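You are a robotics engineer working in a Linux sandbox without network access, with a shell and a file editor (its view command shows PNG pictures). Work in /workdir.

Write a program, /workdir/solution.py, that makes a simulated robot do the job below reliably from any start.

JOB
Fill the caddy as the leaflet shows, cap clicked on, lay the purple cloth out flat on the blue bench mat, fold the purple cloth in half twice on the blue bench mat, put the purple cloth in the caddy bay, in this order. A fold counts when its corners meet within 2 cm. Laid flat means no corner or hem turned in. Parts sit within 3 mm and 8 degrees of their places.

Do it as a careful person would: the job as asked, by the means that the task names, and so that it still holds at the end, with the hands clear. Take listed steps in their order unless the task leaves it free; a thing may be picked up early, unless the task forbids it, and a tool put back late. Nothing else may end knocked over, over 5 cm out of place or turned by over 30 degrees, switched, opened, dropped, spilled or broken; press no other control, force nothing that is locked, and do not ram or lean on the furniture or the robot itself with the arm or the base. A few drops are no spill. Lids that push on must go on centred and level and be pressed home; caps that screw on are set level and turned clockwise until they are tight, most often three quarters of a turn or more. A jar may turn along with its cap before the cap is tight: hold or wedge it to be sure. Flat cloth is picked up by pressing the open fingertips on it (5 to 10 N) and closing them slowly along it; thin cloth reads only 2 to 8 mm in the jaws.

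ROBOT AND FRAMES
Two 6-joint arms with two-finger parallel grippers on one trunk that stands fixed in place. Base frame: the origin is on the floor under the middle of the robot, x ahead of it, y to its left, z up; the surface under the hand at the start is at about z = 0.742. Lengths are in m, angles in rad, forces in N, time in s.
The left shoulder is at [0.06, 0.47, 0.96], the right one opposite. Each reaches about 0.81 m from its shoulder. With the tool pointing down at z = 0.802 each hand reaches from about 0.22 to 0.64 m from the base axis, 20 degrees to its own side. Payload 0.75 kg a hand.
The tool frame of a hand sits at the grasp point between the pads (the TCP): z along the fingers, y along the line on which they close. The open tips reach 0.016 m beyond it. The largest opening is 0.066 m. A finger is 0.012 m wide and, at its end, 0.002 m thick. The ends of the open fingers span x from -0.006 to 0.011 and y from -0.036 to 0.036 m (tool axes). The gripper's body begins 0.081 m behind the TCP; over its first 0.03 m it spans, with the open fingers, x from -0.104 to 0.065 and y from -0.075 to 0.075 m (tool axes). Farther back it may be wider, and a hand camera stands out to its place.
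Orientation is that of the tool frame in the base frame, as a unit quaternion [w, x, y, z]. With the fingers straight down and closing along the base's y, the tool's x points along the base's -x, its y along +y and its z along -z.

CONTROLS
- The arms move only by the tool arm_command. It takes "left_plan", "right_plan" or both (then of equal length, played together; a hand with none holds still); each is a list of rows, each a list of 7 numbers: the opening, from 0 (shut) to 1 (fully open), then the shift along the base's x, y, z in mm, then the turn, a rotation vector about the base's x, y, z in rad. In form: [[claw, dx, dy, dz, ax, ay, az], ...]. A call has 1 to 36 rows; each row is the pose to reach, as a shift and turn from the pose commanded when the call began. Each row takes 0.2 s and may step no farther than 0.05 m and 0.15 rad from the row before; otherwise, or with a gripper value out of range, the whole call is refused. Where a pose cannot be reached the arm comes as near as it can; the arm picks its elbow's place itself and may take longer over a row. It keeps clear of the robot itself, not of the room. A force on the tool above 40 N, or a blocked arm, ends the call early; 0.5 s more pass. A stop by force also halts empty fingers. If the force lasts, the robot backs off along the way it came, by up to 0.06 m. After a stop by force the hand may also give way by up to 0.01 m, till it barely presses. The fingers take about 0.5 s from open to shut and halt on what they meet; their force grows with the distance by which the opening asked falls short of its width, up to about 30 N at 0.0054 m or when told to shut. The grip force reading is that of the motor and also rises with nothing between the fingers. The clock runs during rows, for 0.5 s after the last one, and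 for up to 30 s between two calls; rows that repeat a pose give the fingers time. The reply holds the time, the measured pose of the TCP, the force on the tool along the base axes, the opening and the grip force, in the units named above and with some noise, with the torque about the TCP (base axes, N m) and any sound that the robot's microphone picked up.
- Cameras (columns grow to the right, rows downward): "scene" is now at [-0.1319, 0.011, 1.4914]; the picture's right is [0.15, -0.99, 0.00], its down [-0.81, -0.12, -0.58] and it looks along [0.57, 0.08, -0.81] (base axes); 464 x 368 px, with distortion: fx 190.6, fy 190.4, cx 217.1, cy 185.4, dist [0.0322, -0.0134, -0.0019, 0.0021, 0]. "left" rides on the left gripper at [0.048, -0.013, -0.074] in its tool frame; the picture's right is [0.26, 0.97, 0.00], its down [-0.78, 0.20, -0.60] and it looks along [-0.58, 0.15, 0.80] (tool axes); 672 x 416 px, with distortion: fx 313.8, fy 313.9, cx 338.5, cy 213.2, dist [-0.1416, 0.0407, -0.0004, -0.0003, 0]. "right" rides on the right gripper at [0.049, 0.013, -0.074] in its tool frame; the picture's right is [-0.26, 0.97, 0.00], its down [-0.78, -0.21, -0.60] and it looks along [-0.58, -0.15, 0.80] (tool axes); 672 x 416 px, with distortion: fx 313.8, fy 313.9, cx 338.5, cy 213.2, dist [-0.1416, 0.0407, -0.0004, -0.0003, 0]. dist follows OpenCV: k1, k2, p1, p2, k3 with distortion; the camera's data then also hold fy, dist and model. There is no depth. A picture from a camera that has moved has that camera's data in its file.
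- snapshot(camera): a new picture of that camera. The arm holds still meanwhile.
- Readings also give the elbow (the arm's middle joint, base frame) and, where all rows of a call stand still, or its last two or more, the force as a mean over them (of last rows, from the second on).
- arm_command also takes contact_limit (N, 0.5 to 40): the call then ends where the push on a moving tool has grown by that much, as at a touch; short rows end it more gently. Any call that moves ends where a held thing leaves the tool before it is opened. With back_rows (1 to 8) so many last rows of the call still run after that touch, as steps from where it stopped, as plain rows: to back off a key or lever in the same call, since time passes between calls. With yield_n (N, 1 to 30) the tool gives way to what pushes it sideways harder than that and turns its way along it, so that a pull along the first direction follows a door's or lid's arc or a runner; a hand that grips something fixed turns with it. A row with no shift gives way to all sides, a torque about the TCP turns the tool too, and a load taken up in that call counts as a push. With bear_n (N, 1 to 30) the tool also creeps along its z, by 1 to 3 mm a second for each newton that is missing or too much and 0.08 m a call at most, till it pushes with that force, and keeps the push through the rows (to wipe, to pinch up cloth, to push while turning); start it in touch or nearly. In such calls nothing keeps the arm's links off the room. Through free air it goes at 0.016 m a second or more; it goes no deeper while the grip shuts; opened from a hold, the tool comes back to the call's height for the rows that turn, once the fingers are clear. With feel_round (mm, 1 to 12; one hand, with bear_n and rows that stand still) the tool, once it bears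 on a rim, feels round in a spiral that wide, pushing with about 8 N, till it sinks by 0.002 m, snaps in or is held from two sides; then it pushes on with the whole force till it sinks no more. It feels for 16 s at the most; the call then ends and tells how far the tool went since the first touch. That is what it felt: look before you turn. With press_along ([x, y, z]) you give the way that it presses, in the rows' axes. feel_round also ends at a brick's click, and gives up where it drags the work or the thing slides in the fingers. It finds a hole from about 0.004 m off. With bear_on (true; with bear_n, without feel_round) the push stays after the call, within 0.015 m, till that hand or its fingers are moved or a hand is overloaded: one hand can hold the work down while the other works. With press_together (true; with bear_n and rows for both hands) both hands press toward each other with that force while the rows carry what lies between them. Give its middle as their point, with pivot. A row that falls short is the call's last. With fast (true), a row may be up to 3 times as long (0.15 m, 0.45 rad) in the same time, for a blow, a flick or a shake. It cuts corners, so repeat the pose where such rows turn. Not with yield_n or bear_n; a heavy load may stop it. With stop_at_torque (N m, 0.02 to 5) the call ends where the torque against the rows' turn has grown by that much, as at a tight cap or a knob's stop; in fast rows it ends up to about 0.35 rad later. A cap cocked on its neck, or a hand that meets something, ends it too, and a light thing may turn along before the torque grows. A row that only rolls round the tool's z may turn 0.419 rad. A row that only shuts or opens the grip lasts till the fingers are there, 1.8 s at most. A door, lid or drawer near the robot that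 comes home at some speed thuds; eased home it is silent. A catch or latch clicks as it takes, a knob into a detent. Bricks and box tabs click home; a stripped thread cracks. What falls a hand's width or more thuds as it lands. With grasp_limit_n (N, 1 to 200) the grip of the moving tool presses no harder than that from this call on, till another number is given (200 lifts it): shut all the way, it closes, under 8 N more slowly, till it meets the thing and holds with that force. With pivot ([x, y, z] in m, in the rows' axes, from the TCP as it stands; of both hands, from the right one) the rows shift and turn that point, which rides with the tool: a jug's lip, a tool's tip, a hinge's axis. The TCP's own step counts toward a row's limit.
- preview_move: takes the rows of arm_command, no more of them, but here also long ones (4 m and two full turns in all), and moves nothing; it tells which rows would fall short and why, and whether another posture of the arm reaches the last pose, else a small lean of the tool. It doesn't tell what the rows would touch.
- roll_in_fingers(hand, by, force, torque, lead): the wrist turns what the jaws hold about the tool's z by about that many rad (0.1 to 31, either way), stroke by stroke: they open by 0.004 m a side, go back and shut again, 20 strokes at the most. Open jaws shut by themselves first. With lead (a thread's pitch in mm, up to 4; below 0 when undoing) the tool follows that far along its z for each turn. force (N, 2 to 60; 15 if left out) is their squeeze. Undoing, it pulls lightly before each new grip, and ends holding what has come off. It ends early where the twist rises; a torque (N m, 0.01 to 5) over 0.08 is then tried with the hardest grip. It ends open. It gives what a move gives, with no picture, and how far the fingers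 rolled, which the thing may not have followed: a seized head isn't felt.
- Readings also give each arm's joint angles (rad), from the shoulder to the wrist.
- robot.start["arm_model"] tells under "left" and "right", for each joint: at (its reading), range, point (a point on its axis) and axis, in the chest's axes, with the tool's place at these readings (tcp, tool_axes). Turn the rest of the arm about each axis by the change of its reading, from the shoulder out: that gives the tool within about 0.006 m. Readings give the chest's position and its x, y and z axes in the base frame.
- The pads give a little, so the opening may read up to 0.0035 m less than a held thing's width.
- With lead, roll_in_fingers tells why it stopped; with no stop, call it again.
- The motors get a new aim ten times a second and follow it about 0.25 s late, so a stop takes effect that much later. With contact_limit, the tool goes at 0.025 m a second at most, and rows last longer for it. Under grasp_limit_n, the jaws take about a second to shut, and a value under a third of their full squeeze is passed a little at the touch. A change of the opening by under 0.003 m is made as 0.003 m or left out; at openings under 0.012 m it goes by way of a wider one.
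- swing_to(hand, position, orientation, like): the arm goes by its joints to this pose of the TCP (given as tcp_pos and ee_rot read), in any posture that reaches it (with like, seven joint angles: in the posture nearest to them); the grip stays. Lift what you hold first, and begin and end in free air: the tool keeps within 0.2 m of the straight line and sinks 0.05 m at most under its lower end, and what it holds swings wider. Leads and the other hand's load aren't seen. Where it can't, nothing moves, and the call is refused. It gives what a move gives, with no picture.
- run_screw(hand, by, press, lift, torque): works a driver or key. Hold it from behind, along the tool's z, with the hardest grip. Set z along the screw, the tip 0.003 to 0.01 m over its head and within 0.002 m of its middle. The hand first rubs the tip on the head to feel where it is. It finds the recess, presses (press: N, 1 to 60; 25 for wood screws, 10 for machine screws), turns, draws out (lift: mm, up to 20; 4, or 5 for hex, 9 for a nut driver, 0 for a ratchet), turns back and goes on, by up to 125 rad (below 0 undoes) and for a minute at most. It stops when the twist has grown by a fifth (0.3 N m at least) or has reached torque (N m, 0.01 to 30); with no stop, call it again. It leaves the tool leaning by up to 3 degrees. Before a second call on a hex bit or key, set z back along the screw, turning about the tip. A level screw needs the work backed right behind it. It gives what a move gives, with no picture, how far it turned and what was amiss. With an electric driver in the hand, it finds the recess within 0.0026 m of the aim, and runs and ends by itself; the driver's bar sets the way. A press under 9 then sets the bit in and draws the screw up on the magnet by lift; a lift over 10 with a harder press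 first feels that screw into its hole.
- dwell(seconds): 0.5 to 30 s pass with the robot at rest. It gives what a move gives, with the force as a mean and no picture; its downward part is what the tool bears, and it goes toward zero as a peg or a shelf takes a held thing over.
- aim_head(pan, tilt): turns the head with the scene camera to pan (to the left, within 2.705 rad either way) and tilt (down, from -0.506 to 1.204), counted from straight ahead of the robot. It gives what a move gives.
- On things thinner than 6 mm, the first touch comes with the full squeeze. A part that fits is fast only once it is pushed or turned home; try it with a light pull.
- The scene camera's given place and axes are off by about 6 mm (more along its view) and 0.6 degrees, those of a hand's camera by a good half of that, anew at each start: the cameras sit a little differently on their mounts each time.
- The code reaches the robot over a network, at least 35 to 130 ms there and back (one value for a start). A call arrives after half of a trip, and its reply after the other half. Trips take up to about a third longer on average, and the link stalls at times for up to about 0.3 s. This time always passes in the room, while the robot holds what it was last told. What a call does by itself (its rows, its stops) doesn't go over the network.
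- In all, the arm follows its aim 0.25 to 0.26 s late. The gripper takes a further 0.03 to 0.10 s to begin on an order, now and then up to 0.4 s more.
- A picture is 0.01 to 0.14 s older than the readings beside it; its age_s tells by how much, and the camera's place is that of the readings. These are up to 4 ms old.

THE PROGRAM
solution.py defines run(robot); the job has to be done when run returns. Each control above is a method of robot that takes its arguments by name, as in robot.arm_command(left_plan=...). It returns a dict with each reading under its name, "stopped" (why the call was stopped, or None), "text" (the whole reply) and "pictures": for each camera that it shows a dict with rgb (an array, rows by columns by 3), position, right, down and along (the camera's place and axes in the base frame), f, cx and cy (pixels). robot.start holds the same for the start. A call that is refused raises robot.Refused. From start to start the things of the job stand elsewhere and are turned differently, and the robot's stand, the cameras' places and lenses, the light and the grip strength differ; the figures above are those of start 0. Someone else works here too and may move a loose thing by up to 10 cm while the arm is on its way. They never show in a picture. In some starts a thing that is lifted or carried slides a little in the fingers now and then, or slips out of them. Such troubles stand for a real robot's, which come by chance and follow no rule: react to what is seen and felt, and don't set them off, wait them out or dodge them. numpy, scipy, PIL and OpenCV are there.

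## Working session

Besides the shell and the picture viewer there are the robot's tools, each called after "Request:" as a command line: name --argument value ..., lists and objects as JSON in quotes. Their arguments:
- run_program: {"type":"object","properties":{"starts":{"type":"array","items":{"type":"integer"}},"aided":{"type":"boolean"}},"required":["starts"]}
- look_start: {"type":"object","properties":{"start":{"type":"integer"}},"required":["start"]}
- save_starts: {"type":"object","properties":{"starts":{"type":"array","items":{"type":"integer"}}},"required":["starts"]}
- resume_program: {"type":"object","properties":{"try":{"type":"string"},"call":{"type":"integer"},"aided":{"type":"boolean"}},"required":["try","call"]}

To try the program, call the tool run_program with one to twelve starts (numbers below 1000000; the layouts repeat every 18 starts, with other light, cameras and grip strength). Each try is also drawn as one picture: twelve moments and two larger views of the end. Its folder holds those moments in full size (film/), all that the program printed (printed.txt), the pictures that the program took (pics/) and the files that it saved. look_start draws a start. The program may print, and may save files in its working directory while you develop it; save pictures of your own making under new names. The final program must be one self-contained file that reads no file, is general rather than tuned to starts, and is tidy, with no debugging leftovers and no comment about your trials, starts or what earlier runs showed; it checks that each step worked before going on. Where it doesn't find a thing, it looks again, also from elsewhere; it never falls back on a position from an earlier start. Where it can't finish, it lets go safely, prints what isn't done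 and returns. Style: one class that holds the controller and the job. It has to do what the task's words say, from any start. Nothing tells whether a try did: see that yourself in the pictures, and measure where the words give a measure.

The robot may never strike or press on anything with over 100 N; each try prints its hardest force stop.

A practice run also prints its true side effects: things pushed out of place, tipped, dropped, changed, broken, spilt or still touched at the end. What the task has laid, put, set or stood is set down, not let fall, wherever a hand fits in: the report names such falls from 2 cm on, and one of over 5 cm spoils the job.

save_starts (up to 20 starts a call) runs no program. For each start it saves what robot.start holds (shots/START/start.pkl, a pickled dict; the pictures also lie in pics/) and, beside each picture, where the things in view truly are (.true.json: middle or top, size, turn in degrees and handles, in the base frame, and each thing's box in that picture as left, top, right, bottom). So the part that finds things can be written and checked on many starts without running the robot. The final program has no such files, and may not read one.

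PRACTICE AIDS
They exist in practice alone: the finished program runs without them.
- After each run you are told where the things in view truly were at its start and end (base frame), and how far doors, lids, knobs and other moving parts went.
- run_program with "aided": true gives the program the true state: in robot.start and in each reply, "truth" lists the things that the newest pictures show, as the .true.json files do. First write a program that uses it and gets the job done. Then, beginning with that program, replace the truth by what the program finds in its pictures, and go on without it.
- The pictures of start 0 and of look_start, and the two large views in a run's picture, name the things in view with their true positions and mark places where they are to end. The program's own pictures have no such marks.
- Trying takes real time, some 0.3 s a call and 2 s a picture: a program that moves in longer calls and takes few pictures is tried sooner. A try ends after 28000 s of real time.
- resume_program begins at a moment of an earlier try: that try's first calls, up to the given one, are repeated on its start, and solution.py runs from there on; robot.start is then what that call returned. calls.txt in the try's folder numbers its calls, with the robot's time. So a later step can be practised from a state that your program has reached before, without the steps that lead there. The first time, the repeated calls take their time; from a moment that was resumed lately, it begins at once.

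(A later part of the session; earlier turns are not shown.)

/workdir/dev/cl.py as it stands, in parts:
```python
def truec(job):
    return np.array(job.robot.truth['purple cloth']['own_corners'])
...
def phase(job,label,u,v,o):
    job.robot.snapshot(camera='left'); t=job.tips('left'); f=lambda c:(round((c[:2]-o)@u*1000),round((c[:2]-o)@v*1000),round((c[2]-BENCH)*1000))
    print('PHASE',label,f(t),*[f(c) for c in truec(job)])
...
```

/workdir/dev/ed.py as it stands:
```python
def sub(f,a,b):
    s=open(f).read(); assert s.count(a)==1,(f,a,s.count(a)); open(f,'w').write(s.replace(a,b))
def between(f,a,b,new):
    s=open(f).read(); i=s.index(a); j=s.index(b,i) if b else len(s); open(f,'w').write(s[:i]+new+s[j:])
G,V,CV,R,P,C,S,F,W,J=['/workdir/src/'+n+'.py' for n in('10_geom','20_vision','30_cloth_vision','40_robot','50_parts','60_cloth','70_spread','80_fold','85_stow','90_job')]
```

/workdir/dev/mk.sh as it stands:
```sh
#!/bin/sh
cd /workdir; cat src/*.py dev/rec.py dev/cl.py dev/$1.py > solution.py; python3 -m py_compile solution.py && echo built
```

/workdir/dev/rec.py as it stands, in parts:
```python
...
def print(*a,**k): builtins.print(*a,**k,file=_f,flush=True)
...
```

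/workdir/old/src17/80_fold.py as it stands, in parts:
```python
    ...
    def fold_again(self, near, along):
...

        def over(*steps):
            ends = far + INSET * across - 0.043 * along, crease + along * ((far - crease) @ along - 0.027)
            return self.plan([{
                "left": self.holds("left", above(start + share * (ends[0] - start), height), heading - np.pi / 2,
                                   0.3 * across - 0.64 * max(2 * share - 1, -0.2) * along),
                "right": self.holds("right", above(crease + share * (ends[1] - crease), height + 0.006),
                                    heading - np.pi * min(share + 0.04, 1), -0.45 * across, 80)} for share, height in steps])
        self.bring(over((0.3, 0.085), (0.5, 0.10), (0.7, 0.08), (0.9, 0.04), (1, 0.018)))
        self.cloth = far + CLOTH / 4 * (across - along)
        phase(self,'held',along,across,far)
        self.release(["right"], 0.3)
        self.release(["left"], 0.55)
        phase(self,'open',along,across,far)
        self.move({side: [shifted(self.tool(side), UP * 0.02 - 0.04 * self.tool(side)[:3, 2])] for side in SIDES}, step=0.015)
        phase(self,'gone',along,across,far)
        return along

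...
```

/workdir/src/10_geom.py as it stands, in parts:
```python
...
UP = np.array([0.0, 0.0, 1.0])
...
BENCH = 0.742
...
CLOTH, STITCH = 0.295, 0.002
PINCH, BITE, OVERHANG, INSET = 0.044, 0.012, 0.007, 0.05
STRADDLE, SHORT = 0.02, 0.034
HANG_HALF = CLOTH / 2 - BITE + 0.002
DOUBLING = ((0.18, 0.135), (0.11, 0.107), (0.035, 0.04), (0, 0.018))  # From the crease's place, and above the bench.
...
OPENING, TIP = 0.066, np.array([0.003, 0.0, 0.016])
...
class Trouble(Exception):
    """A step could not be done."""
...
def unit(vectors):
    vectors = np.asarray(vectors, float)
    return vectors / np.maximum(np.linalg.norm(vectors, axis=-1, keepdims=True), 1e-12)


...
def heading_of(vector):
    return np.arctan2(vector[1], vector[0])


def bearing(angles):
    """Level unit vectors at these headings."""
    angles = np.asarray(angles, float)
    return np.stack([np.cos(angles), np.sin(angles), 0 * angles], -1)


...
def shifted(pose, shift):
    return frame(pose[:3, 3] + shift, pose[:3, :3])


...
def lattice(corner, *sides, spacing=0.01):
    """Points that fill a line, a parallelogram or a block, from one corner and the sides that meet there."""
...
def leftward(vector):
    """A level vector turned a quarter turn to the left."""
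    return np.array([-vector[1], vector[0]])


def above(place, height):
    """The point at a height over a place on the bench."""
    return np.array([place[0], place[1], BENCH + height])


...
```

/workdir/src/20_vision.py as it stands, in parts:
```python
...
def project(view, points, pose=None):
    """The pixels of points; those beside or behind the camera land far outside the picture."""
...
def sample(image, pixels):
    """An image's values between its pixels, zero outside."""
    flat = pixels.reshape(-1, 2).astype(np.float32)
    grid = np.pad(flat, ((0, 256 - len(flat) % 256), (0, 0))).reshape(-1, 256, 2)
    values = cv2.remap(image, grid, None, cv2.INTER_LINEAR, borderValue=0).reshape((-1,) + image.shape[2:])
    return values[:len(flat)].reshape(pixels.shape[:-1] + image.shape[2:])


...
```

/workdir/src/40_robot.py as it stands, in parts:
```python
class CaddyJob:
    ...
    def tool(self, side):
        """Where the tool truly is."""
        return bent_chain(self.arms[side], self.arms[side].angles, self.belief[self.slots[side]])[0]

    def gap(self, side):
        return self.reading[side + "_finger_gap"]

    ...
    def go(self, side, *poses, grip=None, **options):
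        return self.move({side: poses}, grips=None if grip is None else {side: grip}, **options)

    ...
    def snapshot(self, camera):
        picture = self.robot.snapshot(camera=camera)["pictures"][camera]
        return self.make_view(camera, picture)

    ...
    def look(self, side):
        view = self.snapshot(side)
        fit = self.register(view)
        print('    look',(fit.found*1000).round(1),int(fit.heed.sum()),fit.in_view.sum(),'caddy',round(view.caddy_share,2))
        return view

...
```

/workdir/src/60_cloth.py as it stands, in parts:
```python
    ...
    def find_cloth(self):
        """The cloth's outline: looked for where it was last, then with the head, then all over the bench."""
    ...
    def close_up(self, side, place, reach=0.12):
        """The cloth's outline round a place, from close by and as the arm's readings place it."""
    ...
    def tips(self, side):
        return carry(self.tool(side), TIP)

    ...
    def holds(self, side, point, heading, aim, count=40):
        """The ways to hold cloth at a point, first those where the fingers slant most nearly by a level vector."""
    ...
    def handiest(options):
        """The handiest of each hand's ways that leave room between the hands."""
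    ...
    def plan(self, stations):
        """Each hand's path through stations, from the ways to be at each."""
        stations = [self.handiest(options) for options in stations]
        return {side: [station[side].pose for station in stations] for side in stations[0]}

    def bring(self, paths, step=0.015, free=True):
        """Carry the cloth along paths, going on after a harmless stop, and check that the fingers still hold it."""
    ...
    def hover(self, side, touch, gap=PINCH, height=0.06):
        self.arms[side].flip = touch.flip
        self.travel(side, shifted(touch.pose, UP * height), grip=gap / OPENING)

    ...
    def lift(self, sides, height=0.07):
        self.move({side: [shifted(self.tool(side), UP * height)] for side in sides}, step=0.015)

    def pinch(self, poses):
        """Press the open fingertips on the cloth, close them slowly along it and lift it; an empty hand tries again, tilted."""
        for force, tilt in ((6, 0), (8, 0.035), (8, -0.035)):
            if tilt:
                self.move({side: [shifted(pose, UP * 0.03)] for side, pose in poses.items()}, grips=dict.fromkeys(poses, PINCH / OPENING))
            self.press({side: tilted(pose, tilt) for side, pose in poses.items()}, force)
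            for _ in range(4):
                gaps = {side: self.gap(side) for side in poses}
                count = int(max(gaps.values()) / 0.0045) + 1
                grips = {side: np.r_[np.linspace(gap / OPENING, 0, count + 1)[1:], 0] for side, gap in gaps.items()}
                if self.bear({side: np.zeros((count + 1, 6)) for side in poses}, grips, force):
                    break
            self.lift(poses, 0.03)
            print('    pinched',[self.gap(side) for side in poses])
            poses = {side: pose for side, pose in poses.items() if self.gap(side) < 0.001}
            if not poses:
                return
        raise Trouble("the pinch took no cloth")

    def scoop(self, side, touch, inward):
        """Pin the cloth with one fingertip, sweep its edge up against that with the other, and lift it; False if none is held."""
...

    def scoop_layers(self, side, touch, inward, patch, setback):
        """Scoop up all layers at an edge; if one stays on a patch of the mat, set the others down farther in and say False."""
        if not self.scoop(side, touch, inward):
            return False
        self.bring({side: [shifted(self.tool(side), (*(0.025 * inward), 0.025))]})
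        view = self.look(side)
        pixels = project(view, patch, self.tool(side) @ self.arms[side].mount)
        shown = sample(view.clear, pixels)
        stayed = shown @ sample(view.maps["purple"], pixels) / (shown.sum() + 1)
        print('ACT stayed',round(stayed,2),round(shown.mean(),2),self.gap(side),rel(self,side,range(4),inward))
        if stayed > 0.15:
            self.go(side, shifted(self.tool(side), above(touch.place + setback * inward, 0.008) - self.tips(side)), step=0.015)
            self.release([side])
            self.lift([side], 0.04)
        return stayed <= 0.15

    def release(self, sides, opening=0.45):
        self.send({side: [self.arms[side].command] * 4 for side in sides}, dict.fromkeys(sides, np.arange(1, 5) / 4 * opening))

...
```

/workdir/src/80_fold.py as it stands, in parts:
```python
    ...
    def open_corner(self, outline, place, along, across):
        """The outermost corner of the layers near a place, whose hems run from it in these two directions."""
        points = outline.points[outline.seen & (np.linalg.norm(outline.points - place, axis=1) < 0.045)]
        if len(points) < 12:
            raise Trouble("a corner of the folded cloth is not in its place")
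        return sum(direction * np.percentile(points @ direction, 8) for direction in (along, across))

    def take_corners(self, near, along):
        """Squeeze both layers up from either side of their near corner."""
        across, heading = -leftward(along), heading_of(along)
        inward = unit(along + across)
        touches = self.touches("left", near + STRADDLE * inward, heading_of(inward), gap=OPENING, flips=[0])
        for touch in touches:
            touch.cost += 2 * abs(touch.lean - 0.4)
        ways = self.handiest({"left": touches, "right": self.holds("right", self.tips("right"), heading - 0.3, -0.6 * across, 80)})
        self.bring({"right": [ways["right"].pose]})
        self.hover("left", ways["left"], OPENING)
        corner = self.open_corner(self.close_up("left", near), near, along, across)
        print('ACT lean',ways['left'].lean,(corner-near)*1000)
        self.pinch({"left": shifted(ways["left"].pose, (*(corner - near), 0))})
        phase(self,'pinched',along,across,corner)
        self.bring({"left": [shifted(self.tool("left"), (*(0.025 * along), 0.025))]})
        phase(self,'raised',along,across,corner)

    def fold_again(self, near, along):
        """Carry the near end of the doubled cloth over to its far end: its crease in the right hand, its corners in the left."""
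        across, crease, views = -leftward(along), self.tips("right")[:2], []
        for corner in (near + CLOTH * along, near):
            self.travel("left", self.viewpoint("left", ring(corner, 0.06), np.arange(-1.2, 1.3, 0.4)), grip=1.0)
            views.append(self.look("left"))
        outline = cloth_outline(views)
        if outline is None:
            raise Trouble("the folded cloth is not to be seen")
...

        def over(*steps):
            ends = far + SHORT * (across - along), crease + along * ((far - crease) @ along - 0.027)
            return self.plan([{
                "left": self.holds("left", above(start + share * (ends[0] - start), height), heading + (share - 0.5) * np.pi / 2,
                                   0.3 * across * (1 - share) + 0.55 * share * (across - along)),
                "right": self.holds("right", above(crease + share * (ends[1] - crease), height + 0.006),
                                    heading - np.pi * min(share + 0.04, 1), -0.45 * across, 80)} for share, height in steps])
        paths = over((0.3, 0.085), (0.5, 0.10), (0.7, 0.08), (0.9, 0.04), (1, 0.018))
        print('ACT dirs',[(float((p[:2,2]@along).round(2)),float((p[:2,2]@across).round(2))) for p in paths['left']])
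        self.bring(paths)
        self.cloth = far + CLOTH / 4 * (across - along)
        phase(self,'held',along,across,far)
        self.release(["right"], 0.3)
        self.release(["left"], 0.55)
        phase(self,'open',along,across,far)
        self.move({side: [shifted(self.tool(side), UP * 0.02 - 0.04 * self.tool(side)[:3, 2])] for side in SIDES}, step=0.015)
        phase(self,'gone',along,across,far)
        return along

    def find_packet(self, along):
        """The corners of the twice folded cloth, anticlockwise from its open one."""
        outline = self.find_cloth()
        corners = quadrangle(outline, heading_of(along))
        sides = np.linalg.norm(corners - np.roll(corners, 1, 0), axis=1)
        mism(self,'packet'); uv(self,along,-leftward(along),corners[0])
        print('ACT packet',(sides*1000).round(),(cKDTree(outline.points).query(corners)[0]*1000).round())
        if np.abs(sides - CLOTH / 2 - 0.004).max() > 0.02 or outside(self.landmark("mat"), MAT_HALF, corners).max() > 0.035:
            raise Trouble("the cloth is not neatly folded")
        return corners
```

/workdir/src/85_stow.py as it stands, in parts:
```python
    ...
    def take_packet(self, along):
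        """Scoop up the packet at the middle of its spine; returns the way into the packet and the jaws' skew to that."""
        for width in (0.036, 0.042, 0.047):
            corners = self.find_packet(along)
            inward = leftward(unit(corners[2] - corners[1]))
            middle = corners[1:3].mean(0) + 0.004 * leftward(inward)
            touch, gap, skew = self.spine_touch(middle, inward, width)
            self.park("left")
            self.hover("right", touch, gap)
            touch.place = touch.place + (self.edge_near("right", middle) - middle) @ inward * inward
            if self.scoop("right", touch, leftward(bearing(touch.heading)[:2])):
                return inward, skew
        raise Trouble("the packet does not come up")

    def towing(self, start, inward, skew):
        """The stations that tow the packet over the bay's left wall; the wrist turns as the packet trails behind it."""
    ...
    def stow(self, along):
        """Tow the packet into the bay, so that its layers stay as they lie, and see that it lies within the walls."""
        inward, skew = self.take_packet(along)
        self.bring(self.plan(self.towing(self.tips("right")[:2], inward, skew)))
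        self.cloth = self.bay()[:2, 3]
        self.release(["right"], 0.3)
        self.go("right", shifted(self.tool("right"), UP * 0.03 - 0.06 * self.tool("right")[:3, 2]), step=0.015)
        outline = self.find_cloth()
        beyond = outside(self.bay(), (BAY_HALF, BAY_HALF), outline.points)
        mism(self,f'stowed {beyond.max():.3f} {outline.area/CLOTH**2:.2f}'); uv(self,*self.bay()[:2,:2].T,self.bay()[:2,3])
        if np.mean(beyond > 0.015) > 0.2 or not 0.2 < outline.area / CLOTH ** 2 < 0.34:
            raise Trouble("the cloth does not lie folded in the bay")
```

View /workdir/pics/a.png

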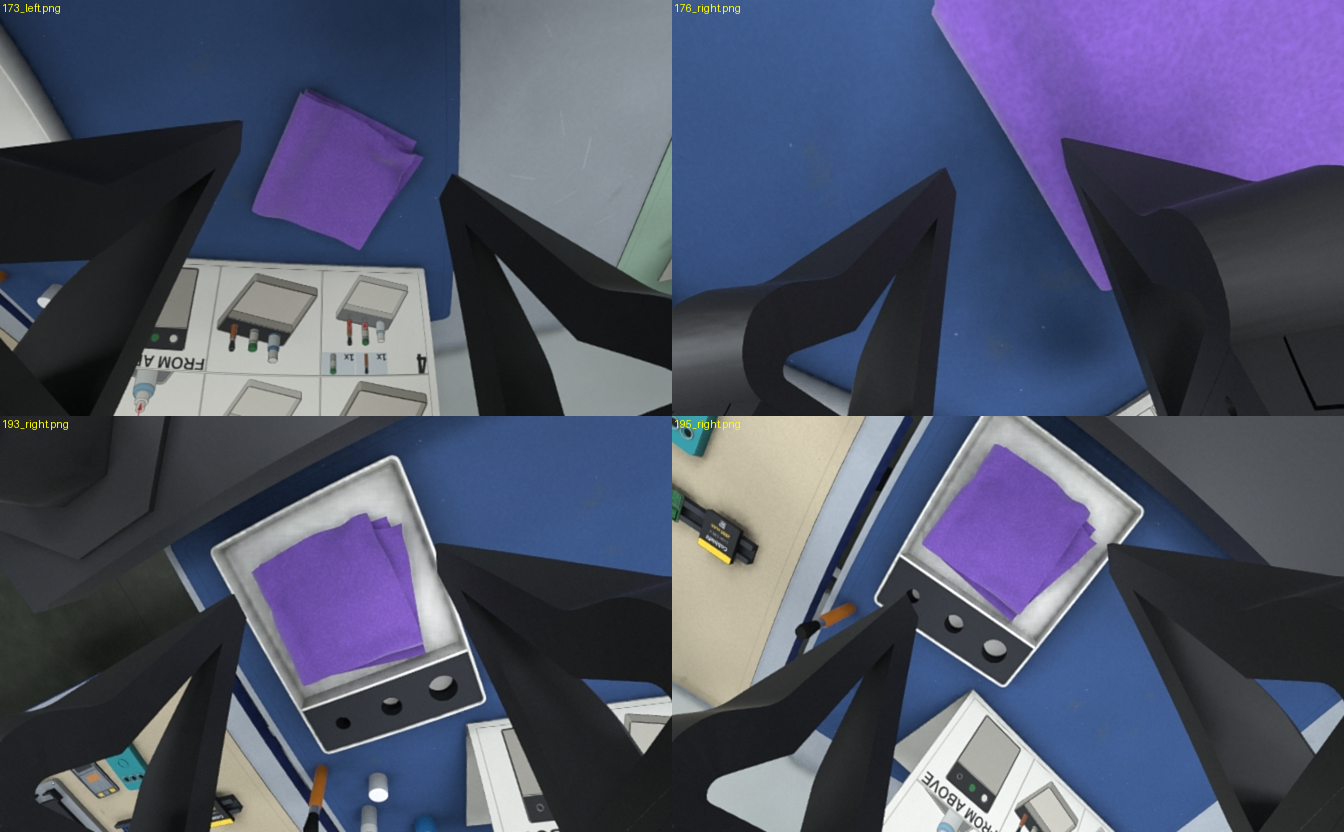

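```bash
cd /workdir; python3 - <<'E'
exec(open('/workdir/dev/ed.py').read())
between(F,"    def take_corners(self, near, along):","    def fold_again(self",'''    def stays_behind(self, side, patch):
        """Whether the hand's camera sees cloth on a patch of the mat."""
        view = self.look(side)
        pixels = project(view, patch, self.tool(side) @ self.arms[side].mount)
        shown = sample(view.clear, pixels)
        print('ACT stayed',round(shown @ sample(view.maps["purple"], pixels) / (shown.sum() + 1),2),round(shown.mean(),2),self.gap(side))
        return shown @ sample(view.maps["purple"], pixels) > 0.2 * (shown.sum() + 1)

    def take_corners(self, near, along):
        """Squeeze both layers up from either side of their near corner; if one stays, set the other back and try again."""
        across = -leftward(along)
        inward = unit(along + across)
        touches = self.touches("left", near + STRADDLE * inward, heading_of(inward), gap=OPENING, flips=[0])
        for touch in touches:
            touch.cost += 2 * abs(touch.lean - 0.4)
        ways = self.handiest({"left": touches, "right": self.holds("right", self.tips("right"), heading_of(along) - 0.3, -0.6 * across, 80)})
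        self.bring({"right": [ways["right"].pose]})
        for deeper in (0, 0.003, 0.003):
            self.hover("left", ways["left"], OPENING)
            corner = self.open_corner(self.close_up("left", near), near, along, across)
            print('ACT lean',ways['left'].lean,(corner-near)*1000)
            pose = shifted(ways["left"].pose, (*(corner - near + deeper * inward), 0))
            self.pinch({"left": pose}, OPENING)
            self.bring({"left": [shifted(self.tool("left"), (*(0.03 * along + 0.01 * across), 0.03))]})
            patch = lattice(above(corner, 0.002), (*(0.02 * along), 0), (*(0.02 * across), 0), spacing=0.002)
            phase(self,'raised',along,across,corner)
            if not self.stays_behind("left", patch):
                return
            self.go("left", shifted(pose, UP * 0.008), step=0.015)
            self.release(["left"], 0.7)
            self.lift(["left"], 0.04)
        raise Trouble("the lower layer's corner does not come up")

''')
sub(F,"far + SHORT * (across - along),","far + 0.028 * across - 0.042 * along,")
sub(F,"((far - crease) @ along - 0.027)","((far - crease) @ along - 0.030)")
sub(F,"        print('ACT dirs',[(float((p[:2,2]@along).round(2)),float((p[:2,2]@across).round(2))) for p in paths['left']])\n        self.bring(paths)\n","")
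sub(F,"        paths = over((0.3, 0.085), (0.5, 0.10), (0.7, 0.08), (0.9, 0.04), (1, 0.018))\n","        self.bring(over((0.3, 0.085), (0.5, 0.10), (0.7, 0.08), (0.9, 0.04), (1, 0.018)))\n")
sub(F,"        phase(self,'open',along,across,far)\n","")
sub(G,"STRADDLE, SHORT = 0.02, 0.034\n","")
sub(G,"PINCH, BITE, OVERHANG, INSET = 0.044, 0.012, 0.007, 0.05","PINCH, BITE, OVERHANG, STRADDLE = 0.044, 0.012, 0.007, 0.02")
sub(C,"def pinch(self, poses):","def pinch(self, poses, span=PINCH):")
sub(C,"grips=dict.fromkeys(poses, PINCH / OPENING))\n            self.press","grips=dict.fromkeys(poses, span / OPENING))\n            self.press")
between(C,"    def scoop_layers(","    def release(","")
sub(W,'''        self.bring(self.plan(self.towing(self.tips("right")[:2], inward, skew)))
''','''        print('ACT skew',skew); layers(self,'scooped')
        path = self.plan(self.towing(self.tips("right")[:2], inward, skew))["right"]
        self.bring({"right": path[:-9]}); layers(self,'towed')
        self.bring({"right": path[-9:-4]}); layers(self,'over')
        self.bring({"right": path[-4:]}); layers(self,'down')
''')
sub(W,'''        self.release(["right"], 0.3)
''','''        self.release(["right"], 0.3); layers(self,'open')
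''')
sub(W,'''        outline = self.find_cloth()
        beyond''','''        layers(self,'gone')
        outline = self.find_cloth()
        beyond''')
sub(W,'''            if self.scoop("right", touch''','''            layers(self,'before')
            if self.scoop("right", touch''')
E
cat >> dev/cl.py <<'E'
def layers(job,label):
    job.robot.snapshot(camera='right'); C=truec(job); t=job.tips('right'); u=bearing(heading_of(C[:,:2].mean(0)-t[:2])-0.48)[:2]
    print('LAYERS',label,round(np.degrees(heading_of(u))),[(round((c[:2]-t[:2])@u*1000),round(-(c[:2]-t[:2])@leftward(u)*1000),round((c[2]-BENCH)*1000)) for c in C],job.gap('right'))
E
grep -n "scoop_layers\|INSET" src/*.py; cat dev/e45.py; cat dev/b.sh; sh dev/mk.sh e45; mkdir -p old/src18; cp src/* old/src18/
```

```text
def main(r):
    job=CaddyJob(r); r.job=job
    job.survey(); job.survey_left()
    try: job.put_cloth_away()
    except Trouble as t: print('TROUBLE final',t)
    job.withdraw(); mism(job,'end')
#!/bin/sh
# b.sh RUN [starts]: one line a start
R=$(printf %03d $1); shift
for d in $(if [ $# -gt 0 ]; then for s in "$@"; do echo /workdir/runs/${R}_start$s; done; else ls -d /workdir/runs/${R}_start*; fi); do
echo "${d##*start}: $(grep -E '^(VIEWS|ACT (DRAG|HANG)|DONE flat|MISMATCH (packet|stowed)|TROUBLE|Not done|    SLIPPED|ACT stayed)' $d/log.txt | sed -E 's/^VIEWS ([0-9]+).*true ([0-9.]+|None).*/#\1:\2/; s/ACT DRAG.*/D/; s/ACT HANG (in|out).*/\1/; s/DONE flat \[([^]]*)\].*/FLAT[\1]/; s/MISMATCH (packet|stowed)[^[]*\[.* ([0-9]+)\] z.*/\1=\2/; s/ACT stayed ([0-9.]+).*/st\1/; s/TROUBLE (the )?/T:/; s/ +SLIPPED/SLIP/' | cut -c1-60 | tr '\n' ' ')"; done
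built
```

```bash
cd /workdir; cat src/70_spread.py
```

```text
    # ------------------------------------------------------------ laying the cloth flat

    def sheet_place(self):
        """Where the middle of the flat cloth's near hem belongs."""
        x, y = self.belief[self.slots["mat"]][:2]
        return np.array([x - MAT_HALF[0] + 0.004, np.clip(0, y + 0.09, y + 0.175)])

    def lay_flat(self):
        """Work the cloth until it lies flat on the mat; return its corners."""
        curl, shortfall, dragged = 0.009, 0.005, False
        for attempt in range(1, 25):
            try:
                outline = self.find_cloth()
                corners = quadrangle(outline)
                if outline.area>0.8*CLOTH**2: print('ACT true',(np.linalg.norm(truec(self)-np.roll(truec(self),1,0),axis=1)*1000).round().astype(int),((truec(self)[:,2]-BENCH)*1000).round().astype(int))
                if outline.area > 0.92 * CLOTH ** 2:
                    if lies_flat(outline, corners, curl, shortfall) and outside(self.landmark("mat"), MAT_HALF, corners).max() < 0.006:
                        return corners
                    curl, shortfall = min(curl + 0.004, 0.02), min(shortfall + 0.0015, 0.012)
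                least = 0.02 if outline.area > 0.65 * CLOTH ** 2 else 0.12 if dragged else 0.25
                stuck = attempt % 5 == 0 and outline.area < 0.6 * CLOTH ** 2
                dragged = stuck or not self.hang_out(outline, least)
                if dragged:
                    self.drag_out(outline)
            except Trouble as trouble:
                print('TROUBLE',trouble)
                self.put_down()
        raise Trouble("the cloth does not lie flat on the mat")

    def freshness(self, corner):
        """Less for a corner each time that taking it has left it where it was."""
        return 0.4 ** sum(np.linalg.norm(corner.point - point) < 0.012 for point in self.spent)

    def corner_touches(self, side, corner, hem, flips=(0, 1)):
        """The ways to pinch a corner with the fingers closing along one of its hems, or nearly so."""
        along = corner.hems[hem]
        across = leftward(along) * np.sign(cross(along, corner.inward))
        for twist in (0, 0.3, -0.3):
            place = corner.point + (PINCH / 2 + 0.008) * along + (BITE + abs(twist) * PINCH / 2) * across
            found = self.touches(side, place, heading_of(across) + twist, flips=flips)
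            if found:
                break
        return found

    def aim_at_corner(self, side, touch, corner, hem):
        """Go over a corner and correct the touch's pose by a close look."""
        self.spent.append(corner.point)
        self.hover(side, touch)
        for seen in cloth_corners(self.close_up(side, corner.point)):
            if np.linalg.norm(seen.point - corner.point) < 0.022 and seen.inward @ corner.inward > 0.85:
                return min(self.corner_touches(side, seen, hem, [touch.flip]), default=touch,
                           key=lambda other: abs(other.lean - touch.lean)).pose
        return touch.pose

    def drag_out(self, outline):
        """Pinch a corner and drag the cloth by it to where both hands reach, which draws its hems straight."""
        side, hem = ("left", 1) if outline.centre[1] > -0.1 else ("right", 0)
        sign = SIGNS[side]
        goal = np.array([0.285, -0.045 * sign])

        def promise(corner):
            leading = unit(corner.point - outline.centre) @ unit(goal - outline.centre)
            shadow = np.roll(outline.shadow, 12 - corner.index)[:25].mean()
            return self.freshness(corner) * (0.1 + corner.score) * np.exp(2 * leading - 3 * shadow)
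        for corner in sorted(cloth_corners(outline), key=promise, reverse=True):
            for touch in self.corner_touches(side, corner, hem)[:1]:
                self.park(OTHER[side])
                report(self,'DRAG',[corner])
                self.pinch({side: self.aim_at_corner(side, touch, corner, hem)})
                heading = touch.heading + np.clip((1.1 * sign - touch.heading + np.pi) % (2 * np.pi) - np.pi, -1, 1)
                end = self.handiest({side: self.touches(side, goal, heading, flips=[touch.flip])})[side].pose
                detour = [shifted(end, (0.06, 0.26 * sign, 0.25))] * int(np.linalg.norm(corner.point - goal) < 0.12)
                way = [shifted(self.tool(side), UP * 0.015), *detour, shifted(end, UP * 0.025)]
                if self.clearance(self.obstacles(), hand_points(0.01), way) < 0.003:
                    way[1:-1] = [shifted(way[0], UP * 0.25), shifted(end, (0.06, 0.26 * sign, 0.25))]
                self.bring({side: way}, 0.02)
                self.cloth = goal + (0.06, 0.14 * sign)
                return self.unpinch({side: end}, 0.03 * bearing(heading - sign * np.pi / 2), 0)
        raise Trouble("no corner of the cloth can be reached")

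    def unpinch(self, poses, shift, spread):
        """Set pinched cloth down, spread the hands and open the fingers along it as they shift, so that the ridge lies flat."""
        shares = np.r_[0, 0, np.linspace(0.1, 1, 10)]
        spreads = np.outer(np.linspace(0.6, 1, 12), (0, spread, 0))
        self.press({side: tilted(pose, 0.045 * np.sign(pose[:3, 1] @ shift)) for side, pose in poses.items()}, 4)
        print('ACT tilt',[round(float(self.tool(side)[2,1]*np.sign(pose[:3,1]@shift)),3) for side,pose in poses.items()],[rel(self,side,[int(np.argmin(np.linalg.norm(truec(self)-self.tips(side),axis=1)))],unit(shift[:2]))[0] for side in poses if self.robot.snapshot(camera=side)])
        self.bear({side: np.c_[np.outer(shares, shift) + SIGNS[side] * spreads, 0 * spreads] for side in poses},
                  dict.fromkeys(poses, shares * PINCH / OPENING), 4)
        self.lift(poses)

    def hang_out(self, outline, least):
        """Take both ends of a hem, let the cloth hang and lay it down again; False if no hem promises enough and can be taken."""
        def promise(hem):
            just_held = np.linalg.norm((hem.ends[0].point + hem.ends[1].point) / 2 - self.last_hem) < 0.07
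            return hem.score * np.prod([self.freshness(end) for end in hem.ends]) * (0.1 if just_held else 1 + 0.5 * abs(hem.along[1]))
        for hem in sorted((hem for hem in cloth_hems(outline) if promise(hem) > least), key=promise, reverse=True):
            inwards = hem.along @ (0.3, -1) > 0
            ends = dict(zip(SIDES, (0, 1) if inwards else (1, 0)))
            shift = np.array([-0.058 if inwards else 0.058, 0, 0])
            try:
                touches = self.handiest({side: self.corner_touches(side, hem.ends[end], 1 - end, [0]) for side, end in ends.items()})
                lifting = self.plan(self.lifting(touches["left"].place, touches["right"].place))
                laying, landings = self.laying(shift)
            except Trouble:
                print('ACT skip')
                continue
            report(self,f'HANG {"in" if inwards else "out"} {promise(hem):.2f}',hem.ends)
            order = sorted(SIDES, key=lambda side: -np.linalg.norm((self.tool(side) - PARKED[side])[:3, 3]))
            self.pinch({side: self.aim_at_corner(side, touches[side], hem.ends[ends[side]], 1 - ends[side]) for side in order})
            self.bring({side: lifting[side] + laying[side][:1] for side in SIDES}, 0.025)
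            self.take_reading(self.robot.dwell(seconds=1.5))
            hanging(self)
            self.bring({side: laying[side][1:-1] for side in SIDES}, 0.012)
            self.bring({side: laying[side][-1:] for side in SIDES}, 0.006, free=False)
            self.last_hem = (self.tips("left") + self.tips("right"))[:2] / 2 + 1.3 * shift[:2]
            self.cloth = self.last_hem - 2.6 * shift[:2]
            self.unpinch({side: landing.pose for side, landing in landings.items()}, shift, 0.009)
            self.spent = []
            return True
        return False

    def lifting(self, left, right):
        """The stations on the way up with a hem that is taken at two places."""
        yaw = (heading_of(right - left) + 1.5 * np.pi) % (2 * np.pi) - 1.5 * np.pi
        centre, start, goal = (left + right) / 2, np.linalg.norm(right - left) / 2, self.sheet_place() + (0.17, 0)
        return [self.between_hands(centre + share * (goal - centre), 0.08 + 0.12 * share, yaw - share * (yaw + np.pi / 2),
                                   start + share * (max(start, 0.125) - start)) for share in (0.2, 0.6, 1)]

    def laying(self, shift):
        """The paths that trail a hanging cloth's lower hem on to the mat and lay the cloth down taut, and the touches at their ends."""
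        edge, y = self.sheet_place()
        for far in np.arange(max(edge + 0.345, 0.58), 0.5, -0.005):
            if self.from_leaflet(np.outer((-0.5, 0, 0.5), (0, CLOTH)) + (far, y)).min() > 0.005:
                break
        for short in np.arange(0, 0.07, 0.012):
            start, end = (far + 0.015 - short, max(far - 0.275, edge + 0.093, 0.3)) if shift[0] < 0 else (0.185, min(far, 0.58) - 0.083 - short)
            way = np.sign(shift[0])
            steps = ((start, 0.29), (start, 0.258), (start + 0.035 * way, 0.235), (start + 0.12 * way, 0.17), (end - 0.025 * way, 0.08),
                     (end + 0.022 * way, 0.036), (end + 0.002 * way, 0.008))
            try:
                landings = self.handiest({side: self.touches(side, (end, y + SIGNS[side] * HANG_HALF), -SIGNS[side] * np.pi / 2,
                                                             shift[:2], flips=[0]) for side in SIDES})
                print('ACT lay',round(start,3),round(end,3))
                return self.plan([self.between_hands(np.array([x, y]), height, -np.pi / 2, HANG_HALF, np.clip(3 * (x - 0.48), 0, 0.3))
                                  for x, height in steps]), landings
            except Trouble:
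                continue
        raise Trouble("there is no room to lay the cloth down")

    def from_leaflet(self, places):
        """How far places lie from the leaflet's foot."""
        return outside(self.leaflet @ frame((LEAFLET_FOOT / 2, 0, 0)), (LEAFLET_FOOT / 2, LEAFLET_HALF), places)
```

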